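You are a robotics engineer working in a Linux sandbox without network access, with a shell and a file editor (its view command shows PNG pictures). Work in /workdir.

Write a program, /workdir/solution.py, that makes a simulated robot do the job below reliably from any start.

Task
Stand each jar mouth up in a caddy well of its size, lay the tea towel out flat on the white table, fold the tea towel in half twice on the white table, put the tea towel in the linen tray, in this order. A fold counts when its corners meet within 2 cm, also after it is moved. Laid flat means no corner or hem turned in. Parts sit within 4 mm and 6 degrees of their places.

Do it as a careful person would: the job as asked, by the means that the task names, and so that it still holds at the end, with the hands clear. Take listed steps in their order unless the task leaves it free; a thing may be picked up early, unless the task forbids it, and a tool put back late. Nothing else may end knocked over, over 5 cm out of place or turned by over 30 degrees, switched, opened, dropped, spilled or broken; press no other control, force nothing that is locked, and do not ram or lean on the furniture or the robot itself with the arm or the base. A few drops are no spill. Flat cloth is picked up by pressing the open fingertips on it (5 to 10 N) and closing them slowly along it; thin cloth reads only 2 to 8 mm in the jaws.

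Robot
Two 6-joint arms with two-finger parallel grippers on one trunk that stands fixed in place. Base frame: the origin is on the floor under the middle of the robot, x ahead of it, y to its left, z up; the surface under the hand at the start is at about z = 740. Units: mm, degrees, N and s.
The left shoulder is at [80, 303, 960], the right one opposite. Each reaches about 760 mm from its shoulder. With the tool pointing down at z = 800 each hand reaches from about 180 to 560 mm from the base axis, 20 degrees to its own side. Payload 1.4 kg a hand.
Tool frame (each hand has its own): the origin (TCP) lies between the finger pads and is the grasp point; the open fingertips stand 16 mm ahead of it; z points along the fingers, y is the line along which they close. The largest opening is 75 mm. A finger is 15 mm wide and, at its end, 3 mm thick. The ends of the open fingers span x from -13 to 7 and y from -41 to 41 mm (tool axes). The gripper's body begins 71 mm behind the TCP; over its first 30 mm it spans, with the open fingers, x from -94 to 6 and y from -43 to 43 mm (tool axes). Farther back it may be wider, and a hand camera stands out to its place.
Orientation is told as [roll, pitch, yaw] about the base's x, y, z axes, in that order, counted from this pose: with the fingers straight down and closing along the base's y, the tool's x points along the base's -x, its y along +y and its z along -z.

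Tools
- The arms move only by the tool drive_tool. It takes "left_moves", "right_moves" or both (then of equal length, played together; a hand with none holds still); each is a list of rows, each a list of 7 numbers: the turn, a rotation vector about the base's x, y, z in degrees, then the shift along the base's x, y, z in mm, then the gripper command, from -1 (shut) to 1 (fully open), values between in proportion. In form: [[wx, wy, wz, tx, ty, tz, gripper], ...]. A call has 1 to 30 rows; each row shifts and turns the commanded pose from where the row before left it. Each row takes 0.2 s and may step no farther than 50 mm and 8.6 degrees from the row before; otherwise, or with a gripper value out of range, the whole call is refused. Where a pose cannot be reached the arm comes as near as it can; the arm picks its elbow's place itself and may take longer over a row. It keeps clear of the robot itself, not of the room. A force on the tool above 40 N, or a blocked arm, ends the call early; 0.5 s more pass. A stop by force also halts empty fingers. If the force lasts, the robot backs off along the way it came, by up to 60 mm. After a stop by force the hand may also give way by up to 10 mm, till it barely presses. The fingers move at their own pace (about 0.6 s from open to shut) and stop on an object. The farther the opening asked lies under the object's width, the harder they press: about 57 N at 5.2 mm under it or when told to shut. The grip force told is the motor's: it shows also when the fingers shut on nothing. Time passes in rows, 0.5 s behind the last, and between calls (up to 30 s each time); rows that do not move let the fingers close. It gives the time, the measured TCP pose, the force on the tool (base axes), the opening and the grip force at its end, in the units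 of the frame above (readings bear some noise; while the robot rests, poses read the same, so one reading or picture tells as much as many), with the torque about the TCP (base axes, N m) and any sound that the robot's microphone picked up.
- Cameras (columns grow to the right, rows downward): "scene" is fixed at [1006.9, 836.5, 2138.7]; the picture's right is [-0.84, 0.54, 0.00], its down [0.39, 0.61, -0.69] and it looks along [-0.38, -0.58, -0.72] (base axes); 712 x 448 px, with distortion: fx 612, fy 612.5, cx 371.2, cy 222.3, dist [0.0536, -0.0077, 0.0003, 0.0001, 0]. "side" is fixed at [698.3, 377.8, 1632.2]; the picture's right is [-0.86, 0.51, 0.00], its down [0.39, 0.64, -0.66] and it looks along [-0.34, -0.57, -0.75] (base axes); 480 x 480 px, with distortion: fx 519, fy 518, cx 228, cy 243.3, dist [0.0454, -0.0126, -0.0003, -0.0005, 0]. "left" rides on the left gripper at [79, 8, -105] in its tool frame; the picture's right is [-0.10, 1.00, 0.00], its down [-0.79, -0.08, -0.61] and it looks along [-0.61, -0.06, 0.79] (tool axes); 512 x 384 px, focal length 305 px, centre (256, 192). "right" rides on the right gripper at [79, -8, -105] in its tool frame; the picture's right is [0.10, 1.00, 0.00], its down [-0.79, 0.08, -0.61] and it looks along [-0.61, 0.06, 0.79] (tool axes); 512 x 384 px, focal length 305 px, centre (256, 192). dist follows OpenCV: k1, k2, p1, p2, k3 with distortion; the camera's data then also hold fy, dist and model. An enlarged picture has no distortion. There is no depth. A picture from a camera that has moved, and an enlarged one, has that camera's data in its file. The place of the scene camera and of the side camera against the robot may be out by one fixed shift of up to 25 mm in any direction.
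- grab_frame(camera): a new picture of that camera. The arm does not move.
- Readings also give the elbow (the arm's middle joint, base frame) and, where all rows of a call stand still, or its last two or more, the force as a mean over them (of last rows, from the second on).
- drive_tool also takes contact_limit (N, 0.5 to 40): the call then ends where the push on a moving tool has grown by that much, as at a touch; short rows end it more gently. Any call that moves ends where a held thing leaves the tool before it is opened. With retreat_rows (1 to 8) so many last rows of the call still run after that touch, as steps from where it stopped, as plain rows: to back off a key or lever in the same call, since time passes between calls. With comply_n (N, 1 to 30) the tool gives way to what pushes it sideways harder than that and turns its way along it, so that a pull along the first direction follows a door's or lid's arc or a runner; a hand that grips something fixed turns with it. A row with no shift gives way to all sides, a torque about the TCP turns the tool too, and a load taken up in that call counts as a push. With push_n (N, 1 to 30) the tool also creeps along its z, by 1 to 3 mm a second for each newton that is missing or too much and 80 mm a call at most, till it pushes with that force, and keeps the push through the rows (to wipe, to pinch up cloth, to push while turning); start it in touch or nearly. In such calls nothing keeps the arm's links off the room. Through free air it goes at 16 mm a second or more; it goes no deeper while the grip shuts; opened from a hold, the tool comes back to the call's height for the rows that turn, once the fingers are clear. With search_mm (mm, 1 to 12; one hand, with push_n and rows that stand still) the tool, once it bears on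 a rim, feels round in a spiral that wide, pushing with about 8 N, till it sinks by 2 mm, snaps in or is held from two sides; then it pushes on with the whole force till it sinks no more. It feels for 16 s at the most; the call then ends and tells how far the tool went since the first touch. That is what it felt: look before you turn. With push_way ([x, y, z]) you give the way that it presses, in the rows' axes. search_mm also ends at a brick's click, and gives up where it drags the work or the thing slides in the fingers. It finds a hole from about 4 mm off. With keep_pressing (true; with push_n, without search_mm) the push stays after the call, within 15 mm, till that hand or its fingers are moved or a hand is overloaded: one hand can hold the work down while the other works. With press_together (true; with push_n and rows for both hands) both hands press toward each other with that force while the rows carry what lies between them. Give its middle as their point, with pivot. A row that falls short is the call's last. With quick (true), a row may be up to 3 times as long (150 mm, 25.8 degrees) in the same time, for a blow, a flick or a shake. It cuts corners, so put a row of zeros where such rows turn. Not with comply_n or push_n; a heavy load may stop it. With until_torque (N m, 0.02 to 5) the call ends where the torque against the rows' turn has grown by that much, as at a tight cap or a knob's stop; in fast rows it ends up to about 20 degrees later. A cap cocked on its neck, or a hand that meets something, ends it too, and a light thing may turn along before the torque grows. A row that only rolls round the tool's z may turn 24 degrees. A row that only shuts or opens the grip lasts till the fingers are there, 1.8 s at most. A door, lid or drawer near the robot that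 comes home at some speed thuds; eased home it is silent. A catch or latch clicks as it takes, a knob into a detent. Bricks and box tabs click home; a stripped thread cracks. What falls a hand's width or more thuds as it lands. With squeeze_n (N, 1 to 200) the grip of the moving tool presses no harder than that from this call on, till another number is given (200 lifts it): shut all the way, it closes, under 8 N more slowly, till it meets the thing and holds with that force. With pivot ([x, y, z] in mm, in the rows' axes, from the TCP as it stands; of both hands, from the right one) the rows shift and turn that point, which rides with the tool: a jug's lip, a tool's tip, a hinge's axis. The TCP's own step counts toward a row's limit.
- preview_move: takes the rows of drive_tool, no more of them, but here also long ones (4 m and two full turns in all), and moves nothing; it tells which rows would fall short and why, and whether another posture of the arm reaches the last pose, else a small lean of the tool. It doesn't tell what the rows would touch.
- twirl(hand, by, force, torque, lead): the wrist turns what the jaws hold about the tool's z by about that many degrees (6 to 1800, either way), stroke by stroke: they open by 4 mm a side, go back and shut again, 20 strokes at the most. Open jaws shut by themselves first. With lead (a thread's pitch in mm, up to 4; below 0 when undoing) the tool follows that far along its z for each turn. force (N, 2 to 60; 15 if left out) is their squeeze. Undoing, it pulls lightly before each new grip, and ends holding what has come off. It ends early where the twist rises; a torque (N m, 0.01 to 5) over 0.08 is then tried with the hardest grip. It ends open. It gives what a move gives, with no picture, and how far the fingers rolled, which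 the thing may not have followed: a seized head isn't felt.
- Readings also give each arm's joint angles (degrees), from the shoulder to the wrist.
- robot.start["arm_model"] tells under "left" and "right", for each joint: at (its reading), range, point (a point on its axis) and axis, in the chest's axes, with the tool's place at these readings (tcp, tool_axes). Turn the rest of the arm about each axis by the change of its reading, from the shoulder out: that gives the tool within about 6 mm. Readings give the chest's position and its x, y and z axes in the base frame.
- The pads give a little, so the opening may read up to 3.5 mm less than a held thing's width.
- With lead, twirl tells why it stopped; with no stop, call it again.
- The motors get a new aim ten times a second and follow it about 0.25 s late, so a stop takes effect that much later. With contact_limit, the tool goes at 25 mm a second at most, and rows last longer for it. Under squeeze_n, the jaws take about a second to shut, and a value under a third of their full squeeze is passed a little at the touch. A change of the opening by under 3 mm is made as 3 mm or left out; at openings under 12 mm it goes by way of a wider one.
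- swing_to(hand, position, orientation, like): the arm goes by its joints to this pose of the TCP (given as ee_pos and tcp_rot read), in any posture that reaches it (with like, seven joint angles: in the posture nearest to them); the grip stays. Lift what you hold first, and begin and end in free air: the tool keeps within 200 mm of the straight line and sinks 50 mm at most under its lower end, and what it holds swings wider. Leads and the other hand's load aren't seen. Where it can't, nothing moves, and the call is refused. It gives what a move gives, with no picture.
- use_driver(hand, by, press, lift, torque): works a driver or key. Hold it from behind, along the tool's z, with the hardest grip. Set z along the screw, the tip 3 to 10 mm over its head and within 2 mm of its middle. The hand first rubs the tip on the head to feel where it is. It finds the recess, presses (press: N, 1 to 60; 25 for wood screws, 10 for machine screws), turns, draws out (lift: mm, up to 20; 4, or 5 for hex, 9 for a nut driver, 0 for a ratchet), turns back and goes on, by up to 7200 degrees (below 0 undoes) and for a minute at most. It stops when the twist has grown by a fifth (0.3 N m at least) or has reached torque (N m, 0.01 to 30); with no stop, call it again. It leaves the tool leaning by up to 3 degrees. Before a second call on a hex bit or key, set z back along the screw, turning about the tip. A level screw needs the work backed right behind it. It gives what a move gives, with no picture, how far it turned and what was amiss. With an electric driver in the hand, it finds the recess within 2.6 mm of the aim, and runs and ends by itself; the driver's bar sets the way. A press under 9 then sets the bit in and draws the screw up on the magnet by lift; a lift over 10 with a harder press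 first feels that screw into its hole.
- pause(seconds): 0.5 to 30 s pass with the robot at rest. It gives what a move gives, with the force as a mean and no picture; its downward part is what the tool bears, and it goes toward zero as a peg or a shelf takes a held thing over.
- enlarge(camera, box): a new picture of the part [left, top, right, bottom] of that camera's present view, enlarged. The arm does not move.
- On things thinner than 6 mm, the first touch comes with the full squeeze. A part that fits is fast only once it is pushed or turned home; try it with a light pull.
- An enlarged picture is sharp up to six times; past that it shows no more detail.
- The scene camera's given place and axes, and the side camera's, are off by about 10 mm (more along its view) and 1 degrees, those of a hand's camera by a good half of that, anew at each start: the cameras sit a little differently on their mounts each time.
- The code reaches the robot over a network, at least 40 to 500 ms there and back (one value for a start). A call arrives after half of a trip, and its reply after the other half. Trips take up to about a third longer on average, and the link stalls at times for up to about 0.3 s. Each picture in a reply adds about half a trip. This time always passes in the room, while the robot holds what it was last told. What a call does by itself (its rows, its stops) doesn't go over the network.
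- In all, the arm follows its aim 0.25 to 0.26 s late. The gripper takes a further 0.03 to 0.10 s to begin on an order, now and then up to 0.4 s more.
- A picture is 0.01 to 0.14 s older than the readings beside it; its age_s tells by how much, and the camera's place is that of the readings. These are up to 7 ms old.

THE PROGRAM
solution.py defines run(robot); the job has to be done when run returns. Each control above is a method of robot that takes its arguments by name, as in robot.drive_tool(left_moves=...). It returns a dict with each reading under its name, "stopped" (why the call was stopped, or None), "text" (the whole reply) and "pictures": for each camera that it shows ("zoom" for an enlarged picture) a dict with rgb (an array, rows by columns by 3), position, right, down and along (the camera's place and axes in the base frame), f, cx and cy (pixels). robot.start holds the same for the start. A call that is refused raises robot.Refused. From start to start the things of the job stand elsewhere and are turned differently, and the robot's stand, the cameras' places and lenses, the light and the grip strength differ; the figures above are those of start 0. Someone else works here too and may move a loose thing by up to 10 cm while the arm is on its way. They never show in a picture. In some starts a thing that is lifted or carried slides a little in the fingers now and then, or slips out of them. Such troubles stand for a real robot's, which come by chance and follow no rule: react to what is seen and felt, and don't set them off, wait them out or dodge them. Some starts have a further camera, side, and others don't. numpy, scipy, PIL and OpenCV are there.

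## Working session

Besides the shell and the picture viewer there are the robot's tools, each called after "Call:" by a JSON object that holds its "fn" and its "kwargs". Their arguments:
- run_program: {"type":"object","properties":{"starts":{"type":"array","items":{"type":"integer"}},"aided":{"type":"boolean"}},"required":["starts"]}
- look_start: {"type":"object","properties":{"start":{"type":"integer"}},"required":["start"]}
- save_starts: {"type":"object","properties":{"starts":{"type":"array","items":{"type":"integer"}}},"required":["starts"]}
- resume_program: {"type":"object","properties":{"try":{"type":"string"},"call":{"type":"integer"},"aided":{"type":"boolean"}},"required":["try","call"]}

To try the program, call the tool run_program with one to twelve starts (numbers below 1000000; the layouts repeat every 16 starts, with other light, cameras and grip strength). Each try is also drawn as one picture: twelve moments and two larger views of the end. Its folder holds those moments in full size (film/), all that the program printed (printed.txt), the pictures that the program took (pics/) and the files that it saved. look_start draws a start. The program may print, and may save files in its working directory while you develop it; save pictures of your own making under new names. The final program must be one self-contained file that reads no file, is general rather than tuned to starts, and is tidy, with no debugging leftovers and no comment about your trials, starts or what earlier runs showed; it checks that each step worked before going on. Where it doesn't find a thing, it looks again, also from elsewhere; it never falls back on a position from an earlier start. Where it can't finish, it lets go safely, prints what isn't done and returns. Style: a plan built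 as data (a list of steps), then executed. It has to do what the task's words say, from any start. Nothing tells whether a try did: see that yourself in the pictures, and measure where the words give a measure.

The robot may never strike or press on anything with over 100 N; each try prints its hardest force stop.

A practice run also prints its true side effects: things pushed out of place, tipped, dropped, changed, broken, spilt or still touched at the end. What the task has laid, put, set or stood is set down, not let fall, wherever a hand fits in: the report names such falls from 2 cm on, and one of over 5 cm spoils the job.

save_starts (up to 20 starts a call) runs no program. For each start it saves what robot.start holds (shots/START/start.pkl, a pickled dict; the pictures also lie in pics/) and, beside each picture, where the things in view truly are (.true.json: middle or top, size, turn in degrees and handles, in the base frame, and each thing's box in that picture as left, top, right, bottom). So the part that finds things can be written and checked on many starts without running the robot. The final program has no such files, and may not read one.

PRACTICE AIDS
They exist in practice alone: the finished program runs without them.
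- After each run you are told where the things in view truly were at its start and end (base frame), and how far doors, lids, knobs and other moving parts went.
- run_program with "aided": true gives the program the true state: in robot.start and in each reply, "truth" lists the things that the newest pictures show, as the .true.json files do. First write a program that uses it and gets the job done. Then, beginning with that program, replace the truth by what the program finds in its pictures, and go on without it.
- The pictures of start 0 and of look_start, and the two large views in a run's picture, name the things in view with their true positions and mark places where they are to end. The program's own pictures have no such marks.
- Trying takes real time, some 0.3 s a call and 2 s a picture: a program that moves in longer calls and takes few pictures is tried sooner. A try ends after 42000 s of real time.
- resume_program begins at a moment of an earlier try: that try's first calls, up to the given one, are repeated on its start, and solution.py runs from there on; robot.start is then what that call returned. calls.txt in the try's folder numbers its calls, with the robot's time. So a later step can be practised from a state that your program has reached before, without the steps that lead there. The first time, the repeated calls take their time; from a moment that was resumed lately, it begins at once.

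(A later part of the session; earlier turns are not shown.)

```bash
cd /workdir
cat > dev/xbot.py <<'E'
import numpy as np,time,pickle,os
from kin import *
np.set_printoptions(precision=1,suppress=True,linewidth=200)
def ori(h,p,lean=0,roll=0,side=0):
    a=np.arctan2(p[1]-BASE[h][1],p[0]-BASE[h][0])
    return rz(a)@ry(np.radians(180-lean))@rx(np.radians(side))@rz(np.radians(roll))
class Bot:
    def __init__(s,robot,cmd=None):
        s.robot=robot; s.r=robot.start; s.log=[('start',{},robot.start)]
        if 'time' not in s.r: s.r=robot.pause(seconds=0.5)
        s.cmd={h:pose(s.r,h) for h in BASE}; s.grip={h:(1 if s.r[h+'_width']>70 else -1) for h in BASE}
        s.truth=robot.start.get('truth'); s.t0=time.time()
    def call(s,name,**k):
        r=getattr(s.robot,name)(**k)
        if 'time' in r: s.r=r
        if r.get('truth'): s.truth=r['truth']
        s.log.append((name,dict(k,cmd=dict(s.cmd)),r)); return r
    def thing(s,n): return [t for t in s.truth if n in t['name']]
    def corners(s): return np.array(s.thing('towel')[0]['own_corners'])
    def move(s,goal,step=40,turn=8,hold=1,joint=False,grip=None,say=True,**k):
        if grip: s.grip.update(grip)
        n=1
        for h,(p,R) in goal.items():
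            p0,R0=s.cmd[h]; n=max(n,np.linalg.norm(p-p0)/step,np.degrees(np.linalg.norm(rotvec(R@R0.T)))/turn)
        n=int(np.ceil(n*(1.4 if joint else 1))); rows={}
        for h,(p,R) in goal.items():
            p=np.array(p,float); p0,R0=s.cmd[h]
            if ik(h,p,R) is None: print('UNREACH',h,p)
            if joint:
                a,b=ik(h,p0,R0),ik(h,p,R); way=[fk(h,a+(b-a)*i/n) for i in range(n+1)]
            else: way=[(p0+(p-p0)*i/n,rot(rotvec(R@R0.T)*i/n)@R0) for i in range(n+1)]
            rows[h]=[[*np.degrees(rotvec(b[1]@a[1].T)),*(b[0]-a[0]),s.grip[h]] for a,b in zip(way,way[1:])]+[[0]*6+[s.grip[h]]]*hold
            s.cmd[h]=(p,R)
        for i in range(0,n+hold,30):
            r=s.call('drive_tool',**{h+'_moves':[[float(x) for x in w] for w in v[i:i+30]] for h,v in rows.items()},**k)
            if r['stopped']: print('STOP',r['stopped'],[l for l in r['text'].split('\n') if not l.startswith(('left_','right_','chest'))])
        if say:
          for h in goal: print('t%.0f/%.0f'%(r['time'],time.time()-s.t0),h,s.cmd[h][0],'->',r[h+'_ee_pos'],r[h+'_ft_force'],r[h+'_width'],r[h+'_grip_force'],flush=True)
        return r
    def shift(s,d,**k): return s.move({h:(s.cmd[h][0]+v,s.cmd[h][1]) for h,v in d.items()},**k)
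    def jaws(s,g,n=4,**k):
        r=s.call('drive_tool',**{h+'_moves':[[0]*6+[float(s.grip[h]+(v-s.grip[h])*min(1,(i+1)/n))] for i in range(n+1)] for h,v in g.items()},**k)
        s.grip.update(g)
        for h in g: print('jaws t%.0f'%r['time'],h,r[h+'_ee_pos'],r[h+'_ft_force'],r[h+'_width'],r[h+'_grip_force'],r['stopped'],flush=True)
        return r
    def pic(s,c): return s.call('grab_frame',camera=c)['pictures'][c]
    def zoom(s,c,p,rad):
        C=s.log[0][2]['pictures'].get(c) or s.pic(c); d=np.array(p)-C['position']; z=d@C['along']
        u,v,k=C['cx']+C['f']*(d@C['right'])/z,C['cy']+C['f']*(d@C['down'])/z,C['f']*rad/z
        H,W=C['rgb'].shape[:2]
        return s.call('enlarge',camera=c,box=[int(max(0,u-k)),int(max(0,v-k)),int(min(W,u+k)),int(min(H,v+k))])['pictures']['zoom']
    def save(s): pickle.dump(s.log,open('log.pkl','wb'))
def startno(): return int(os.getcwd().split('start')[-1].split('_')[0])
E
cat > solution.py <<'E'
import sys; sys.path.insert(0,'/workdir/dev')
from xbot import *
def calib(b):
    tr=b.thing('linen')[0]; a=np.radians(tr['yaw']+180); u=np.array([np.cos(a),np.sin(a),0]); v=np.array([u[1],-u[0],0])
    T=np.array(tr['centre'])+320*u+100*v; cad=np.array(b.thing('caddy')[0]['centre']); tray=np.array(tr['centre'])
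    rng=np.random.default_rng(startno())
    park={'left':fk('left',np.radians([40,-20,110,70,0,0])),'right':fk('right',np.radians([-60,-20,110,70,0,0]))}
    b.move(park,joint=True); b.pic('scene'); b.pic('side')
    for c in('scene','side'):
        b.zoom(c,cad,170); b.zoom(c,tray,190)
    for h in BASE:
        n=0
        for it in range(200000):
            q=np.radians(rng.uniform([-90,-30,30,-20,-40,-100],[90,80,150,85,40,100])); p,R=fk(h,q)
            cam=p+R@[79,0,-105]; al=R@[-.61,0,.79]
            if not(900<p[2]<1060 and cam[2]>960 and al[2]<-.55 and (p-T)@v<150 and (chain(h,q)[0][3]-T)@v<150 and p[0]>250 and cam[0]>200 and p[1]*np.sign(BASE[h][1])>-150): continue
            if np.linalg.norm((cam-BASE[h])[:2])<190 or np.linalg.norm((p-BASE[h])[:2])<220: continue
            al=R@[-.4,0,.92]; hit=cam+al*(750-cam[2])/al[2]
            tgt=cad if (h=='left' or n%2) else tray
            if np.linalg.norm(hit-tgt)>90: continue
            b.move({h:(p,R)},joint=True,hold=2); b.pic(h); n+=1
            if n%5==0:
                b.zoom('scene',p,120); b.zoom('side',p,120)
            if n==20: break
        b.move({h:park[h]},joint=True)
def cloth(b):
    c=b.corners(); print(c)
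    ctr=np.array(b.thing('towel')[0]['centre'])
    h='left'; d=ctr-c[3]; d[2]=0; d/=np.linalg.norm(d); p=c[3]+d*18
    R=rz(np.arctan2(d[1],d[0]))@ry(np.radians(170))
    print(np.degrees(ik(h,np.r_[p[:2],760],R)))
    b.move({'right':fk('right',np.radians([0,-10,110,70,0,0]))},joint=True)
    b.move({h:(np.r_[p[:2],900],R)},joint=True,grip={h:0.}); b.pic(h)
    b.move({h:(np.r_[p[:2],790],R)}); b.pic(h)
    for z in(770,762,756,750,744): b.move({h:(np.r_[p[:2],z],R)})
    b.pic(h); b.zoom('scene',p,80)
    b.jaws({h:-1}); b.pic(h); b.zoom('scene',p,80)
    b.move({h:(np.r_[p[:2],900],R)}); b.pic(h); b.pic('side')
    P=np.array([450,-50,1200.])
    b.move({h:(P,ori(h,P,75))},joint=True); b.pic(h); b.pic('scene'); b.pic('side'); print(b.corners())
    b.move({'right':fk('right',np.radians([30,-30,120,10,0,0]))},joint=True); b.pic('right'); print(b.corners())
def run(robot):
    b=Bot(robot)
    try: (cloth if startno()==5 else calib)(b)
    finally: b.save()
E
```

```text
(no output)
```

Call:
{"fn": "run_program", "kwargs": {"starts": [5,2,8,10], "aided": true}}

```text
start 5: the program crashed; ended at 0 s after 0 calls; force stops 0; side effects: none; picture: runs/003_start5/film.png
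truly, at the start (base frame, mm): jar caddy middle [436.0, 262.0, 757.0], turned -91.0 degrees; small washed jar middle [424.0, 127.0, 773.0], turned -80.0 degrees; small washed jar middle [323.0, 125.0, 773.0], turned -49.0 degrees; large washed jar middle [650.0, 43.0, 787.0], turned -61.0 degrees; large washed jar middle [344.0, 44.0, 787.0], turned -17.0 degrees; tea towel middle [447.0, -171.0, 760.0], its own corners [[466.0, -151.0, 741.0], [368.0, -294.0, 755.0], [400.0, -192.0, 792.0], [543.0, -88.0, 741.0]], 24% lying open; white table top [492.0, -135.0, 740.0], turned 90.0 degrees; tray top [392.0, -455.0, 744.0], turned -90.0 degrees; linen tray middle [392.0, -455.0, 752.0], turned -90.0 degrees
truly, at the end (base frame, mm): jar caddy middle [436.0, 262.0, 757.0], turned -91.0 degrees; small washed jar middle [424.0, 127.0, 773.0], turned -80.0 degrees; small washed jar middle [323.0, 125.0, 773.0], turned -49.0 degrees; large washed jar middle [650.0, 43.0, 787.0], turned -61.0 degrees; large washed jar middle [344.0, 44.0, 787.0], turned -17.0 degrees; tea towel middle [447.0, -171.0, 760.0], its own corners [[466.0, -151.0, 741.0], [368.0, -294.0, 755.0], [400.0, -192.0, 792.0], [543.0, -88.0, 741.0]], 24% lying open; white table top [492.0, -135.0, 740.0], turned 90.0 degrees; tray top [392.0, -455.0, 744.0], turned -90.0 degrees; linen tray middle [392.0, -455.0, 752.0], turned -90.0 degrees
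[[ 466. -151.  741.]
 [ 368. -294.  755.]
 [ 400. -192.  792.]
 [ 543.  -88.  741.]]
AttributeError: 'NoneType' object has no attribute 'degrees'

The above exception was the direct cause of the following exception:

Traceback (most recent call last):
  File "solution.py", line 44, in run
    try: (cloth if startno()==5 else calib)(b)
         ~~~~~~~~~~~~~~~~~~~~~~~~~~~~~~~~~~^^^
  File "solution.py", line 31, in cloth
    print(np.degrees(ik(h,np.r_[p[:2],760],R)))
          ~~~~~~~~~~^^^^^^^^^^^^^^^^^^^^^^^^^^
TypeError: loop of ufunc does not support argument 0 of type NoneType which has no callable degrees method

start 2: the program crashed; ended at 97 s after 44 calls; force stops 0; side effects: none; picture: runs/003_start2/film.png
truly, at the start (base frame, mm): jar caddy middle [388.0, 342.0, 757.0], turned 92.0 degrees; small washed jar middle [615.0, 170.0, 773.0], turned -111.0 degrees; small washed jar middle [284.0, 156.0, 773.0], turned 18.0 degrees; large washed jar middle [714.0, 223.0, 787.0], turned -6.0 degrees; large washed jar middle [373.0, 167.0, 787.0], turned 144.0 degrees; tea towel middle [504.0, -32.0, 761.0], its own corners [[509.0, 8.0, 741.0], [428.0, -138.0, 760.0], [465.0, -54.0, 798.0], [590.0, 75.0, 741.0]], 24% lying open; white table top [492.0, -35.0, 740.0], turned 90.0 degrees; tray top [392.0, -355.0, 744.0], turned -90.0 degrees; linen tray middle [392.0, -355.0, 752.0], turned -90.0 degrees
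truly, at the end (base frame, mm): jar caddy middle [388.0, 342.0, 757.0], turned 92.0 degrees; small washed jar middle [615.0, 170.0, 773.0], turned -111.0 degrees; small washed jar middle [284.0, 156.0, 773.0], turned 18.0 degrees; large washed jar middle [714.0, 223.0, 787.0], turned -6.0 degrees; large washed jar middle [373.0, 167.0, 787.0], turned 144.0 degrees; tea towel middle [504.0, -32.0, 761.0], its own corners [[509.0, 8.0, 741.0], [428.0, -138.0, 760.0], [465.0, -54.0, 798.0], [590.0, 75.0, 741.0]], 24% lying open; white table top [492.0, -35.0, 740.0], turned 90.0 degrees; tray top [392.0, -355.0, 744.0], turned -90.0 degrees; linen tray middle [392.0, -355.0, 752.0], turned -90.0 degrees
t4/6 left [ 225.2  438.6 1027.1] -> [223.9, 438.3, 1028.9] [2.1, 0.9, 1.4] 74.9 0.2
t4/6 right [ 167.8 -486.7 1027.1] -> [167.6, -486.2, 1028.1] [1.9, -0.5, 2.3] 74.9 0.1
t11/21 left [308.4 336.5 910.2] -> [307.6, 340.8, 915.3] [-0.1, 0.5, 1.7] 74.9 0.0
t15/30 left [286.2 500.9 902.6] -> [283.1, 499.5, 901.4] [-1.5, -2.6, -1.1] 74.9 0.0
t23/45 left [347.1 333.  924.3] -> [347.2, 332.2, 922.5] [3.2, 0.8, 0.7] 74.9 0.1
t28/55 left [ 318.8  369.9 1018.1] -> [318.9, 372.8, 1017.0] [1.6, 1.2, 1.2] 74.9 0.0
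t36/68 left [ 313.3  290.6 1000.6] -> [312.8, 289.7, 999.2] [2.4, 0.2, 1.0] 74.9 0.0
t44/82 left [349.3 377.8 949.9] -> [349.3, 378.4, 953.1] [0.8, -0.4, 1.3] 74.9 0.0
t49/90 left [375.9 241.1 910.2] -> [376.1, 239.9, 908.4] [2.9, 0.2, 0.8] 74.9 0.1
t54/99 left [367.9 419.7 932.9] -> [367.0, 419.8, 934.2] [-2.0, -2.0, -1.9] 74.9 0.0
t60/110 left [ 303.1  298.1 1036.5] -> [302.7, 298.1, 1039.9] [1.0, 0.4, 1.5] 74.9 0.0
t67/121 left [405.4 399.6 932.4] -> [404.1, 398.6, 933.9] [-3.9, -0.9, -1.2] 74.9 0.1
t74/134 left [322.6 403.5 982.9] -> [322.8, 405.7, 980.2] [2.0, 2.3, 1.0] 74.9 0.0
t78/140 left [449.7 216.5 918.1] -> [448.8, 212.7, 921.6] [-4.6, 0.2, -0.6] 74.9 0.0
t85/151 left [310.  400.9 948.2] -> [312.3, 397.4, 946.9] [1.8, 0.2, 0.6] 74.9 0.0
t89/158 left [373.5 314.9 907.2] -> [372.8, 319.7, 908.9] [-3.8, -0.4, -1.2] 74.9 0.0
t94/167 left [431.2 385.7 969.6] -> [432.2, 385.1, 964.7] [3.7, 0.0, 1.3] 74.9 0.1
Traceback (most recent call last):
  File "solution.py", line 44, in run
    try: (cloth if startno()==5 else calib)(b)
         ~~~~~~~~~~~~~~~~~~~~~~~~~~~~~~~~~~^^^
  File "solution.py", line 21, in calib
    b.move({h:(p,R)},joint=True,hold=2); b.pic(h); n+=1
    ~~~~~~^^^^^^^^^^^^^^^^^^^^^^^^^^^^^
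  File "/workdir/dev/xbot.py", line 35, in move
    r=s.call('drive_tool',**{h+'_moves':[[float(x) for x in w] for w in v[i:i+30]] for h,v in rows.items()},**k)
  File "/workdir/dev/xbot.py", line 14, in call
    r=getattr(s.robot,name)(**k)
Refused: row 1 steps farther than a row can; nothing moved

start 8: the program crashed; ended at 143 s after 74 calls; force stops 0; side effects: none; picture: runs/003_start8/film.png
truly, at the start (base frame, mm): jar caddy middle [425.0, 351.0, 757.0], turned -107.0 degrees; small washed jar middle [497.0, 137.0, 773.0], turned -172.0 degrees; small washed jar middle [636.0, 160.0, 773.0], turned 138.0 degrees; large washed jar middle [287.0, 123.0, 787.0], turned -147.0 degrees; large washed jar middle [386.0, 136.0, 787.0], turned 37.0 degrees; tea towel middle [384.0, -96.0, 760.0], its own corners [[383.0, -91.0, 741.0], [334.0, -211.0, 765.0], [375.0, -130.0, 787.0], [427.0, 15.0, 743.0]], 25% lying open; white table top [492.0, -85.0, 740.0], turned 90.0 degrees; tray top [392.0, -405.0, 744.0], turned -90.0 degrees; linen tray middle [392.0, -405.0, 752.0], turned -90.0 degrees
truly, at the end (base frame, mm): jar caddy middle [425.0, 351.0, 757.0], turned -107.0 degrees; small washed jar middle [497.0, 137.0, 773.0], turned -172.0 degrees; small washed jar middle [636.0, 160.0, 773.0], turned 138.0 degrees; large washed jar middle [287.0, 123.0, 787.0], turned -147.0 degrees; large washed jar middle [386.0, 136.0, 787.0], turned 37.0 degrees; tea towel middle [384.0, -96.0, 760.0], its own corners [[383.0, -91.0, 741.0], [334.0, -211.0, 765.0], [375.0, -130.0, 787.0], [427.0, 15.0, 743.0]], 25% lying open; white table top [492.0, -85.0, 740.0], turned 90.0 degrees; tray top [392.0, -405.0, 744.0], turned -90.0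 degrees
t62/110 left [295.  343.5 935.5] -> [294.0, 342.4, 933.4] [2.9, -0.3, 0.3] 75.0 0.1
t68/120 left [373.8 298.7 973.4] -> [370.4, 297.7, 972.6] [-3.2, -1.9, -1.4] 75.0 0.0
t75/131 left [425.5 248.2 902.8] -> [423.2, 249.0, 903.7] [-2.7, 2.1, 0.6] 75.0 0.0
t79/137 left [368.5 293.5 948.1] -> [368.9, 292.9, 949.1] [3.1, -2.8, 0.9] 75.0 0.1
t81/141 left [358.1 368.7 970.7] -> [354.9, 367.3, 974.1] [-2.7, -0.1, -2.0] 75.0 0.1
t90/157 left [455.9 274.3 928.8] -> [446.9, 277.8, 931.8] [-3.9, 0.2, -0.1] 75.0 0.0
t94/164 left [347.4 331.3 953.3] -> [346.5, 329.8, 949.4] [-1.8, 1.2, -2.0] 75.0 0.0
t96/169 left [361.4 338.2 973.4] -> [354.5, 336.6, 964.6] [0.5, -0.6, -1.6] 75.0 0.1
t99/174 left [342.9 371.5 937.5] -> [341.6, 370.5, 935.0] [2.1, 0.7, 1.5] 75.0 0.1
t105/183 left [ 309.6  434.1 1016.4] -> [308.5, 433.0, 1008.8] [0.1, -0.7, -2.1] 75.0 0.0
t110/196 left [ 225.2  438.6 1027.1] -> [225.7, 437.1, 1029.3] [0.7, 0.6, 2.1] 75.0 0.1
t114/202 right [ 377.8 -412.5  945.6] -> [368.4, -413.2, 946.6] [-2.7, 1.4, -1.8] 75.0 0.1
t120/211 right [ 295.6  121.  1023.3] -> [292.9, 113.7, 1021.7] [-1.8, -1.9, -1.0] 75.0 0.1
t125/221 right [ 302.5 -329.2 1006.1] -> [307.5, -322.6, 1004.7] [1.1, 0.5, 0.0] 75.0 0.1
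t130/230 right [ 264.2  114.4 1031.1] -> [261.0, 105.8, 1027.8] [0.3, -3.2, -1.0] 75.0 0.0
t136/241 right [ 300.9 -415.   938.8] -> [309.9, -417.2, 939.0] [2.3, 0.4, -0.3] 75.0 0.0
t142/256 right [ 416.7  129.4 1037.2] -> [408.3, 122.8, 1034.7] [-2.0, -4.2, -1.9] 75.0 0.0
Traceback (most recent call last):
  File "solution.py", line 44, in run
    try: (cloth if startno()==5 else calib)(b)
         ~~~~~~~~~~~~~~~~~~~~~~~~~~~~~~~~~~^^^
  File "solution.py", line 21, in calib
    b.move({h:(p,R)},joint=True,hold=2); b.pic(h); n+=1
    ~~~~~~^^^^^^^^^^^^^^^^^^^^^^^^^^^^^
  File "/workdir/dev/xbot.py", line 35, in move
    r=s.call('drive_tool',**{h+'_moves':[[float(x) for x in w] for w in v[i:i+30]] for h,v in rows.items()},**k)
  File "/workdir/dev/xbot.py", line 14, in call
    r=getattr(s.robot,name)(**k)
Refused: row 1 steps farther than a row can; nothing moved

start 10: the program crashed; ended at 109 s after 65 calls; force stops 0; side effects: none; picture: runs/003_start10/film.png
truly, at the start (base frame, mm): jar caddy middle [369.0, 406.0, 757.0], turned -54.0 degrees; small washed jar middle [363.0, 144.0, 773.0], turned 136.0 degrees; small washed jar middle [292.0, 236.0, 773.0], turned -9.0 degrees; large washed jar middle [615.0, 221.0, 787.0], turned -83.0 degrees; large washed jar middle [274.0, 146.0, 787.0], turned -16.0 degrees; tea towel middle [481.0, -52.0, 760.0], its own corners [[504.0, -45.0, 741.0], [428.0, -164.0, 746.0], [460.0, -77.0, 789.0], [547.0, 46.0, 742.0]], 22% lying open; white table top [492.0, -35.0, 740.0], turned 90.0 degrees; tray top [392.0, -355.0, 744.0], turned -90.0 degrees; linen tray middle [392.0, -355.0, 752.0], turned -90.0 degrees
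truly, at the end (base frame, mm): jar caddy middle [369.0, 406.0, 757.0], turned -54.0 degrees; small washed jar middle [363.0, 144.0, 773.0], turned 136.0 degrees; small washed jar middle [292.0, 236.0, 773.0], turned -9.0 degrees; large washed jar middle [615.0, 221.0, 787.0], turned -83.0 degrees; large washed jar middle [274.0, 146.0, 787.0], turned -16.0 degrees; tea towel middle [481.0, -52.0, 760.0], its own corners [[504.0, -45.0, 741.0], [428.0, -164.0, 746.0], [460.0, -77.0, 789.0], [547.0, 46.0, 742.0]], 22% lying open; white table top [492.0, -35.0, 740.0], turned 90.0 degrees; tray top [392.0, -355.0, 744.0], turned -90.0 degrees; linen tray middle [392.0, -355.0, 752.0], turned -90.0 degrees
-0.1] 75.0 0.0
t35/67 left [285.8 386.9 993.6] -> [287.6, 386.2, 990.9] [2.0, -0.1, 1.4] 75.0 0.0
t43/79 left [320.8 356.  994. ] -> [321.8, 357.3, 993.6] [1.7, 0.4, 1.9] 75.0 0.1
t45/83 left [ 344.   335.8 1044.5] -> [342.1, 336.1, 1040.9] [-2.9, -0.6, -2.3] 75.0 0.1
t48/90 left [ 369.4  255.2 1023.7] -> [362.3, 254.9, 1022.6] [-1.7, 1.0, -1.6] 75.0 0.0
t55/100 left [300.9 233.1 952.6] -> [301.2, 233.4, 955.3] [0.1, 0.0, 1.5] 75.0 0.0
t62/112 left [394.  400.8 910.1] -> [392.0, 400.3, 912.8] [-3.5, -2.0, -0.8] 75.0 0.1
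t64/117 left [383.  364.5 930.2] -> [388.2, 363.8, 925.0] [4.3, 0.2, 0.9] 75.0 0.1
t71/127 left [337.4 363.2 911.3] -> [337.5, 363.3, 907.7] [2.5, 1.2, 0.7] 75.0 0.2
t79/141 left [342.1 260.4 954.1] -> [339.0, 260.6, 953.2] [-3.7, 2.3, -1.0] 75.0 0.0
t82/146 left [ 261.3  401.5 1007.5] -> [261.3, 402.2, 1009.7] [2.5, -1.2, 1.6] 75.0 0.0
t84/150 left [ 417.4  379.3 1022.2] -> [416.2, 380.3, 1021.1] [-4.0, 1.4, -3.0] 75.0 0.0
t86/154 left [ 287.7  388.6 1013.5] -> [288.6, 392.1, 1015.1] [2.8, -1.0, 1.6] 75.0 0.0
t89/159 left [371.6 357.9 939.2] -> [371.4, 362.4, 939.6] [-3.2, 0.7, -1.4] 75.0 0.1
t93/169 left [ 225.2  438.6 1027.1] -> [224.4, 438.6, 1028.8] [1.7, 1.3, 2.0] 75.0 0.1
t96/173 right [ 343.3 -344.6  915.8] -> [339.2, -343.6, 919.4] [-2.2, 0.3, -0.8] 75.0 0.0
t101/182 right [ 307.8  125.7 1005.9] -> [309.6, 121.5, 1008.5] [-4.9, -3.1, -2.7] 75.0 0.0
t108/194 right [ 292.  -351.8  972.4] -> [294.1, -354.9, 971.3] [1.7, -1.1, 1.1] 75.0 0.1
Traceback (most recent call last):
  File "solution.py", line 44, in run
    try: (cloth if startno()==5 else calib)(b)
         ~~~~~~~~~~~~~~~~~~~~~~~~~~~~~~~~~~^^^
  File "solution.py", line 21, in calib
    b.move({h:(p,R)},joint=True,hold=2); b.pic(h); n+=1
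    ~~~~~~^^^^^^^^^^^^^^^^^^^^^^^^^^^^^
  File "/workdir/dev/xbot.py", line 35, in move
    r=s.call('drive_tool',**{h+'_moves':[[float(x) for x in w] for w in v[i:i+30]] for h,v in rows.items()},**k)
  File "/workdir/dev/xbot.py", line 14, in call
    r=getattr(s.robot,name)(**k)
Refused: row 1 steps farther than a row can; nothing moved
```

```bash
cd /workdir; ls -la --time-style=full-iso runs/003_*/log.pkl runs/003_*/solution.py runs/003_*/film.png | cut -c24-
cd runs/003_start8/pics; ls *.png | tr '\n' ' '; python3 /workdir/dev/mont.py 4 330 $(ls *_zoom.png | head -6) $(ls *_left.png | sed -n 2,7p)
```

```text
t  1352632 1970-01-01 00:00:00.000000000 +0000 runs/003_start10/film.png
t 28149292 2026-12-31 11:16:31.746436767 +0000 runs/003_start10/log.pkl
t     2499 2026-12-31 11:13:12.988156113 +0000 runs/003_start10/solution.py
t  1254811 1970-01-01 00:00:00.000000000 +0000 runs/003_start2/film.png
t 21715620 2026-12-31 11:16:05.030437966 +0000 runs/003_start2/log.pkl
t     2499 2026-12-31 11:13:11.317488269 +0000 runs/003_start2/solution.py
t   816588 1970-01-01 00:00:00.000000000 +0000 runs/003_start5/film.png
t  2834324 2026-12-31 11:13:13.724022225 +0000 runs/003_start5/log.pkl
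t     2499 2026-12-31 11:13:12.854273409 +0000 runs/003_start5/solution.py
t  1388405 1970-01-01 00:00:00.000000000 +0000 runs/003_start8/film.png
t 31602088 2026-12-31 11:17:30.030434149 +0000 runs/003_start8/log.pkl
t     2499 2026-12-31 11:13:11.921254634 +0000 runs/003_start8/solution.py
000_left.png 000_right.png 000_scene.png 000_side.png 002_scene.png 003_side.png 004_zoom.png 005_zoom.png 006_zoom.png 007_zoom.png 009_left.png 012_left.png 016_left.png 019_left.png 021_left.png 022_zoom.png 023_zoom.png 026_left.png 028_left.png 031_left.png 033_left.png 036_left.png 037_zoom.png 038_zoom.png 042_left.png 045_left.png 048_left.png 050_left.png 053_left.png 054_zoom.png 055_zoom.png 059_left.png 062_left.png 064_left.png 066_left.png 070_left.png 071_zoom.png 072_zoom.png 076_right.png 078_right.png 081_right.png 083_right.png 086_right.png 087_zoom.png 088_zoom.png 090_right.png 
```

View /workdir/view/a.png

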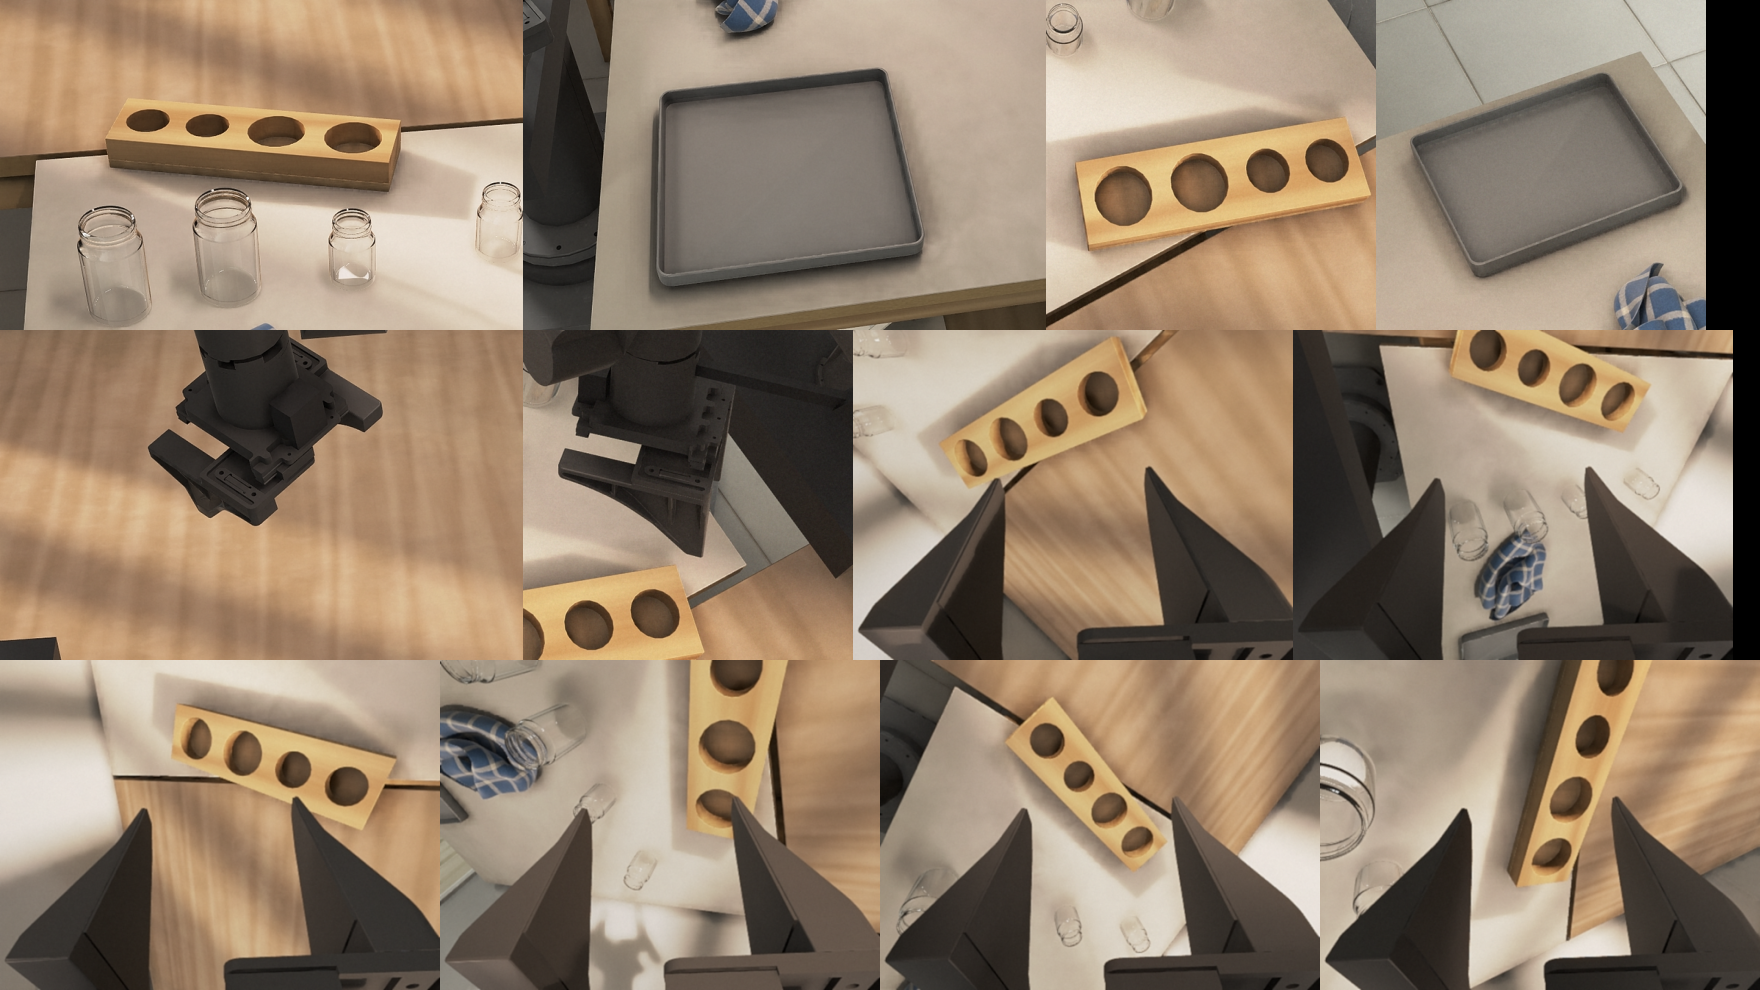

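```bash
cd /workdir && cat > dev/vis0.py <<'E'
import numpy as np,cv2,pickle
from kin import *
from scipy.optimize import least_squares
from scipy.ndimage import map_coordinates
np.set_printoptions(precision=2,suppress=True,linewidth=200)
class Cam:
    def __init__(s,c):
        s.p=np.array(c['position'],float); U,_,V=np.linalg.svd(np.array([c['right'],c['down'],c['along']]).T); s.R=U@V
        s.f=c['f']; s.c=np.array([c['cx'],c['cy']],float); s.rgb=c['rgb']
        if 'dist' in c:
            K=np.array([[c['f'],0,c['cx']],[0,c['fy'],c['cy']],[0,0,1]]); K2=K.copy(); K2[1,1]=c['f']
            s.rgb=cv2.undistort(s.rgb,K,np.array(c['dist']),None,K2)
        s.c-=0.5
    def proj(s,X):
        d=(np.asarray(X)-s.p)@s.R; return s.c+s.f*d[...,:2]/np.maximum(d[...,2:],1e-3)
    def ray(s,uv):
        d=(np.asarray(uv,float)-s.c)/s.f; return np.concatenate([d,np.ones_like(d[...,:1])],-1)@s.R.T
    def at(s,uv,z):
        d=s.ray(uv); return s.p+d*((z-s.p[2])/d[...,2:])
def wells(cam):
    g=cv2.GaussianBlur(cam.rgb[...,0],(0,0),0.8); out=[]
    hsv=cv2.cvtColor(cv2.GaussianBlur(cam.rgb,(0,0),1),cv2.COLOR_RGB2HSV)
    for th in range(50,230,10):
        for c in cv2.findContours((g<th).astype(np.uint8),cv2.RETR_LIST,cv2.CHAIN_APPROX_NONE)[0]:
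            if len(c)<24 or len(c)>900: continue
            P=cam.at(c[:,0],774)[:,:2]; m=P.mean(0)
            (x,y),(a,b),an=cv2.fitEllipse((P-m).astype(np.float32))
            if not(30<a<85 and b<1.35*a): continue
            Q=(P-m-[x,y])@rz(np.radians(an))[:2,:2]/[a/2,b/2]; e=np.linalg.norm(Q,axis=1).std()
            ctr=np.r_[m+[x,y],774]; u=cam.proj(ctr).round().astype(int)
            if e<0.05 and 0<=u[0]<g.shape[1] and 0<=u[1]<g.shape[0] and g[u[1],u[0]]<th and hsv[u[1],u[0],1]>50: out.append((e,ctr,(a+b)/4,c[:,0]))
    out.sort(key=lambda o:o[0]); keep=[]
    for o in out:
        if all(np.linalg.norm(o[1]-k[1])>20 for k in keep): keep.append(o)
    return keep
def edges(cam,img,X,N,rng,pol=1):
    u=cam.proj(X); T=np.cross(N,[0,0,1]); t=cam.proj(X+T*.5)-u; t/=np.linalg.norm(t,axis=1)[:,None]+1e-9
    n=np.c_[-t[:,1],t[:,0]]; n*=np.sign(((cam.proj(X+N*.5)-u)*n).sum(1))[:,None]
    ss=np.arange(-rng-1,rng+1.01,.5); S=u[:,None]+n[:,None]*ss[None,:,None]
    v=map_coordinates(img,[S[...,1],S[...,0]],order=1,cval=np.nan); d=(v[:,2:]-v[:,:-2])
    d=d*pol if pol else abs(d)
    ok=~np.isnan(d).any(1); d=np.nan_to_num(d); k=d[:,1:-1].argmax(1)+1; i=np.arange(len(X))
    a,b,c=d[i,k-1],d[i,k],d[i,k+1]; ok&=(b>=a)&(b>=c); off=ss[k+1]+.25*(a-c)/np.minimum(a-2*b+c,-1e-6)
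    return u+n*off[:,None],n,b*ok
E
cat > dev/t1.py <<'E'
from vis0 import *
from mont import mont
ims=[]
for st in (2,8,10):
    L=pickle.load(open(f'/workdir/runs/003_start{st}/log.pkl','rb'))
    cad=[t for t in L[0][2]['truth'] if 'caddy' in t['name']][0]; A=rz(np.radians(cad['yaw'])); c0=np.r_[cad['centre'][:2],774]
    for n,k,r in [l for l in L if l[0]=='enlarge'][0:4:2]:
        cam=Cam(r['pictures']['zoom']); W=wells(cam)
        W.sort(key=lambda w:((w[1]-c0)@A)[1])
        print(st,k['camera'],[(((w[1]-c0)@A)[:2].round(1).tolist(),round(w[2],1)) for w in W])
        m=np.mean([w[1] for w in W],0)
        gx,gy=np.meshgrid(np.arange(-170,170,.5),np.arange(-70,70,.5)); X=m+gx[...,None]*A[:,1]+gy[...,None]*A[:,0]; u=cam.proj(X).astype(np.float32)
        ims.append(cv2.remap(cam.rgb,u[...,0],u[...,1],cv2.INTER_LINEAR)[...,::-1])
mont(ims,2,'/workdir/view/a.png',280)
E
cd dev && python3 t1.py
```

```text
2 scene [([-9.8, -124.9], 22.2), ([-8.9, -62.8], 22.1), ([-7.5, 8.5], 28.8), ([-6.3, 86.6], 28.6)]
2 side [([4.0, -126.8], 21.6), ([3.4, -64.3], 22.0)]
8 scene [([-38.3, -130.7], 23.2), ([-39.8, -66.6], 23.5), ([-40.9, 6.9], 30.1), ([-42.2, 87.8], 30.1)]
8 side [([-4.1, -116.5], 22.0), ([-4.4, -54.4], 22.0), ([-4.9, 16.7], 29.1), ([-5.3, 94.8], 28.9)]
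10 scene [([-113.9, -34.6], 24.6), ([-116.0, 33.5], 23.8), ([-118.1, 111.7], 31.0), ([-120.6, 197.7], 31.8)]
10 side [([-12.5, -99.6], 21.5), ([-12.6, -38.1], 21.4), ([-12.6, 32.6], 28.5), ([-12.6, 110.3], 28.6)]
```

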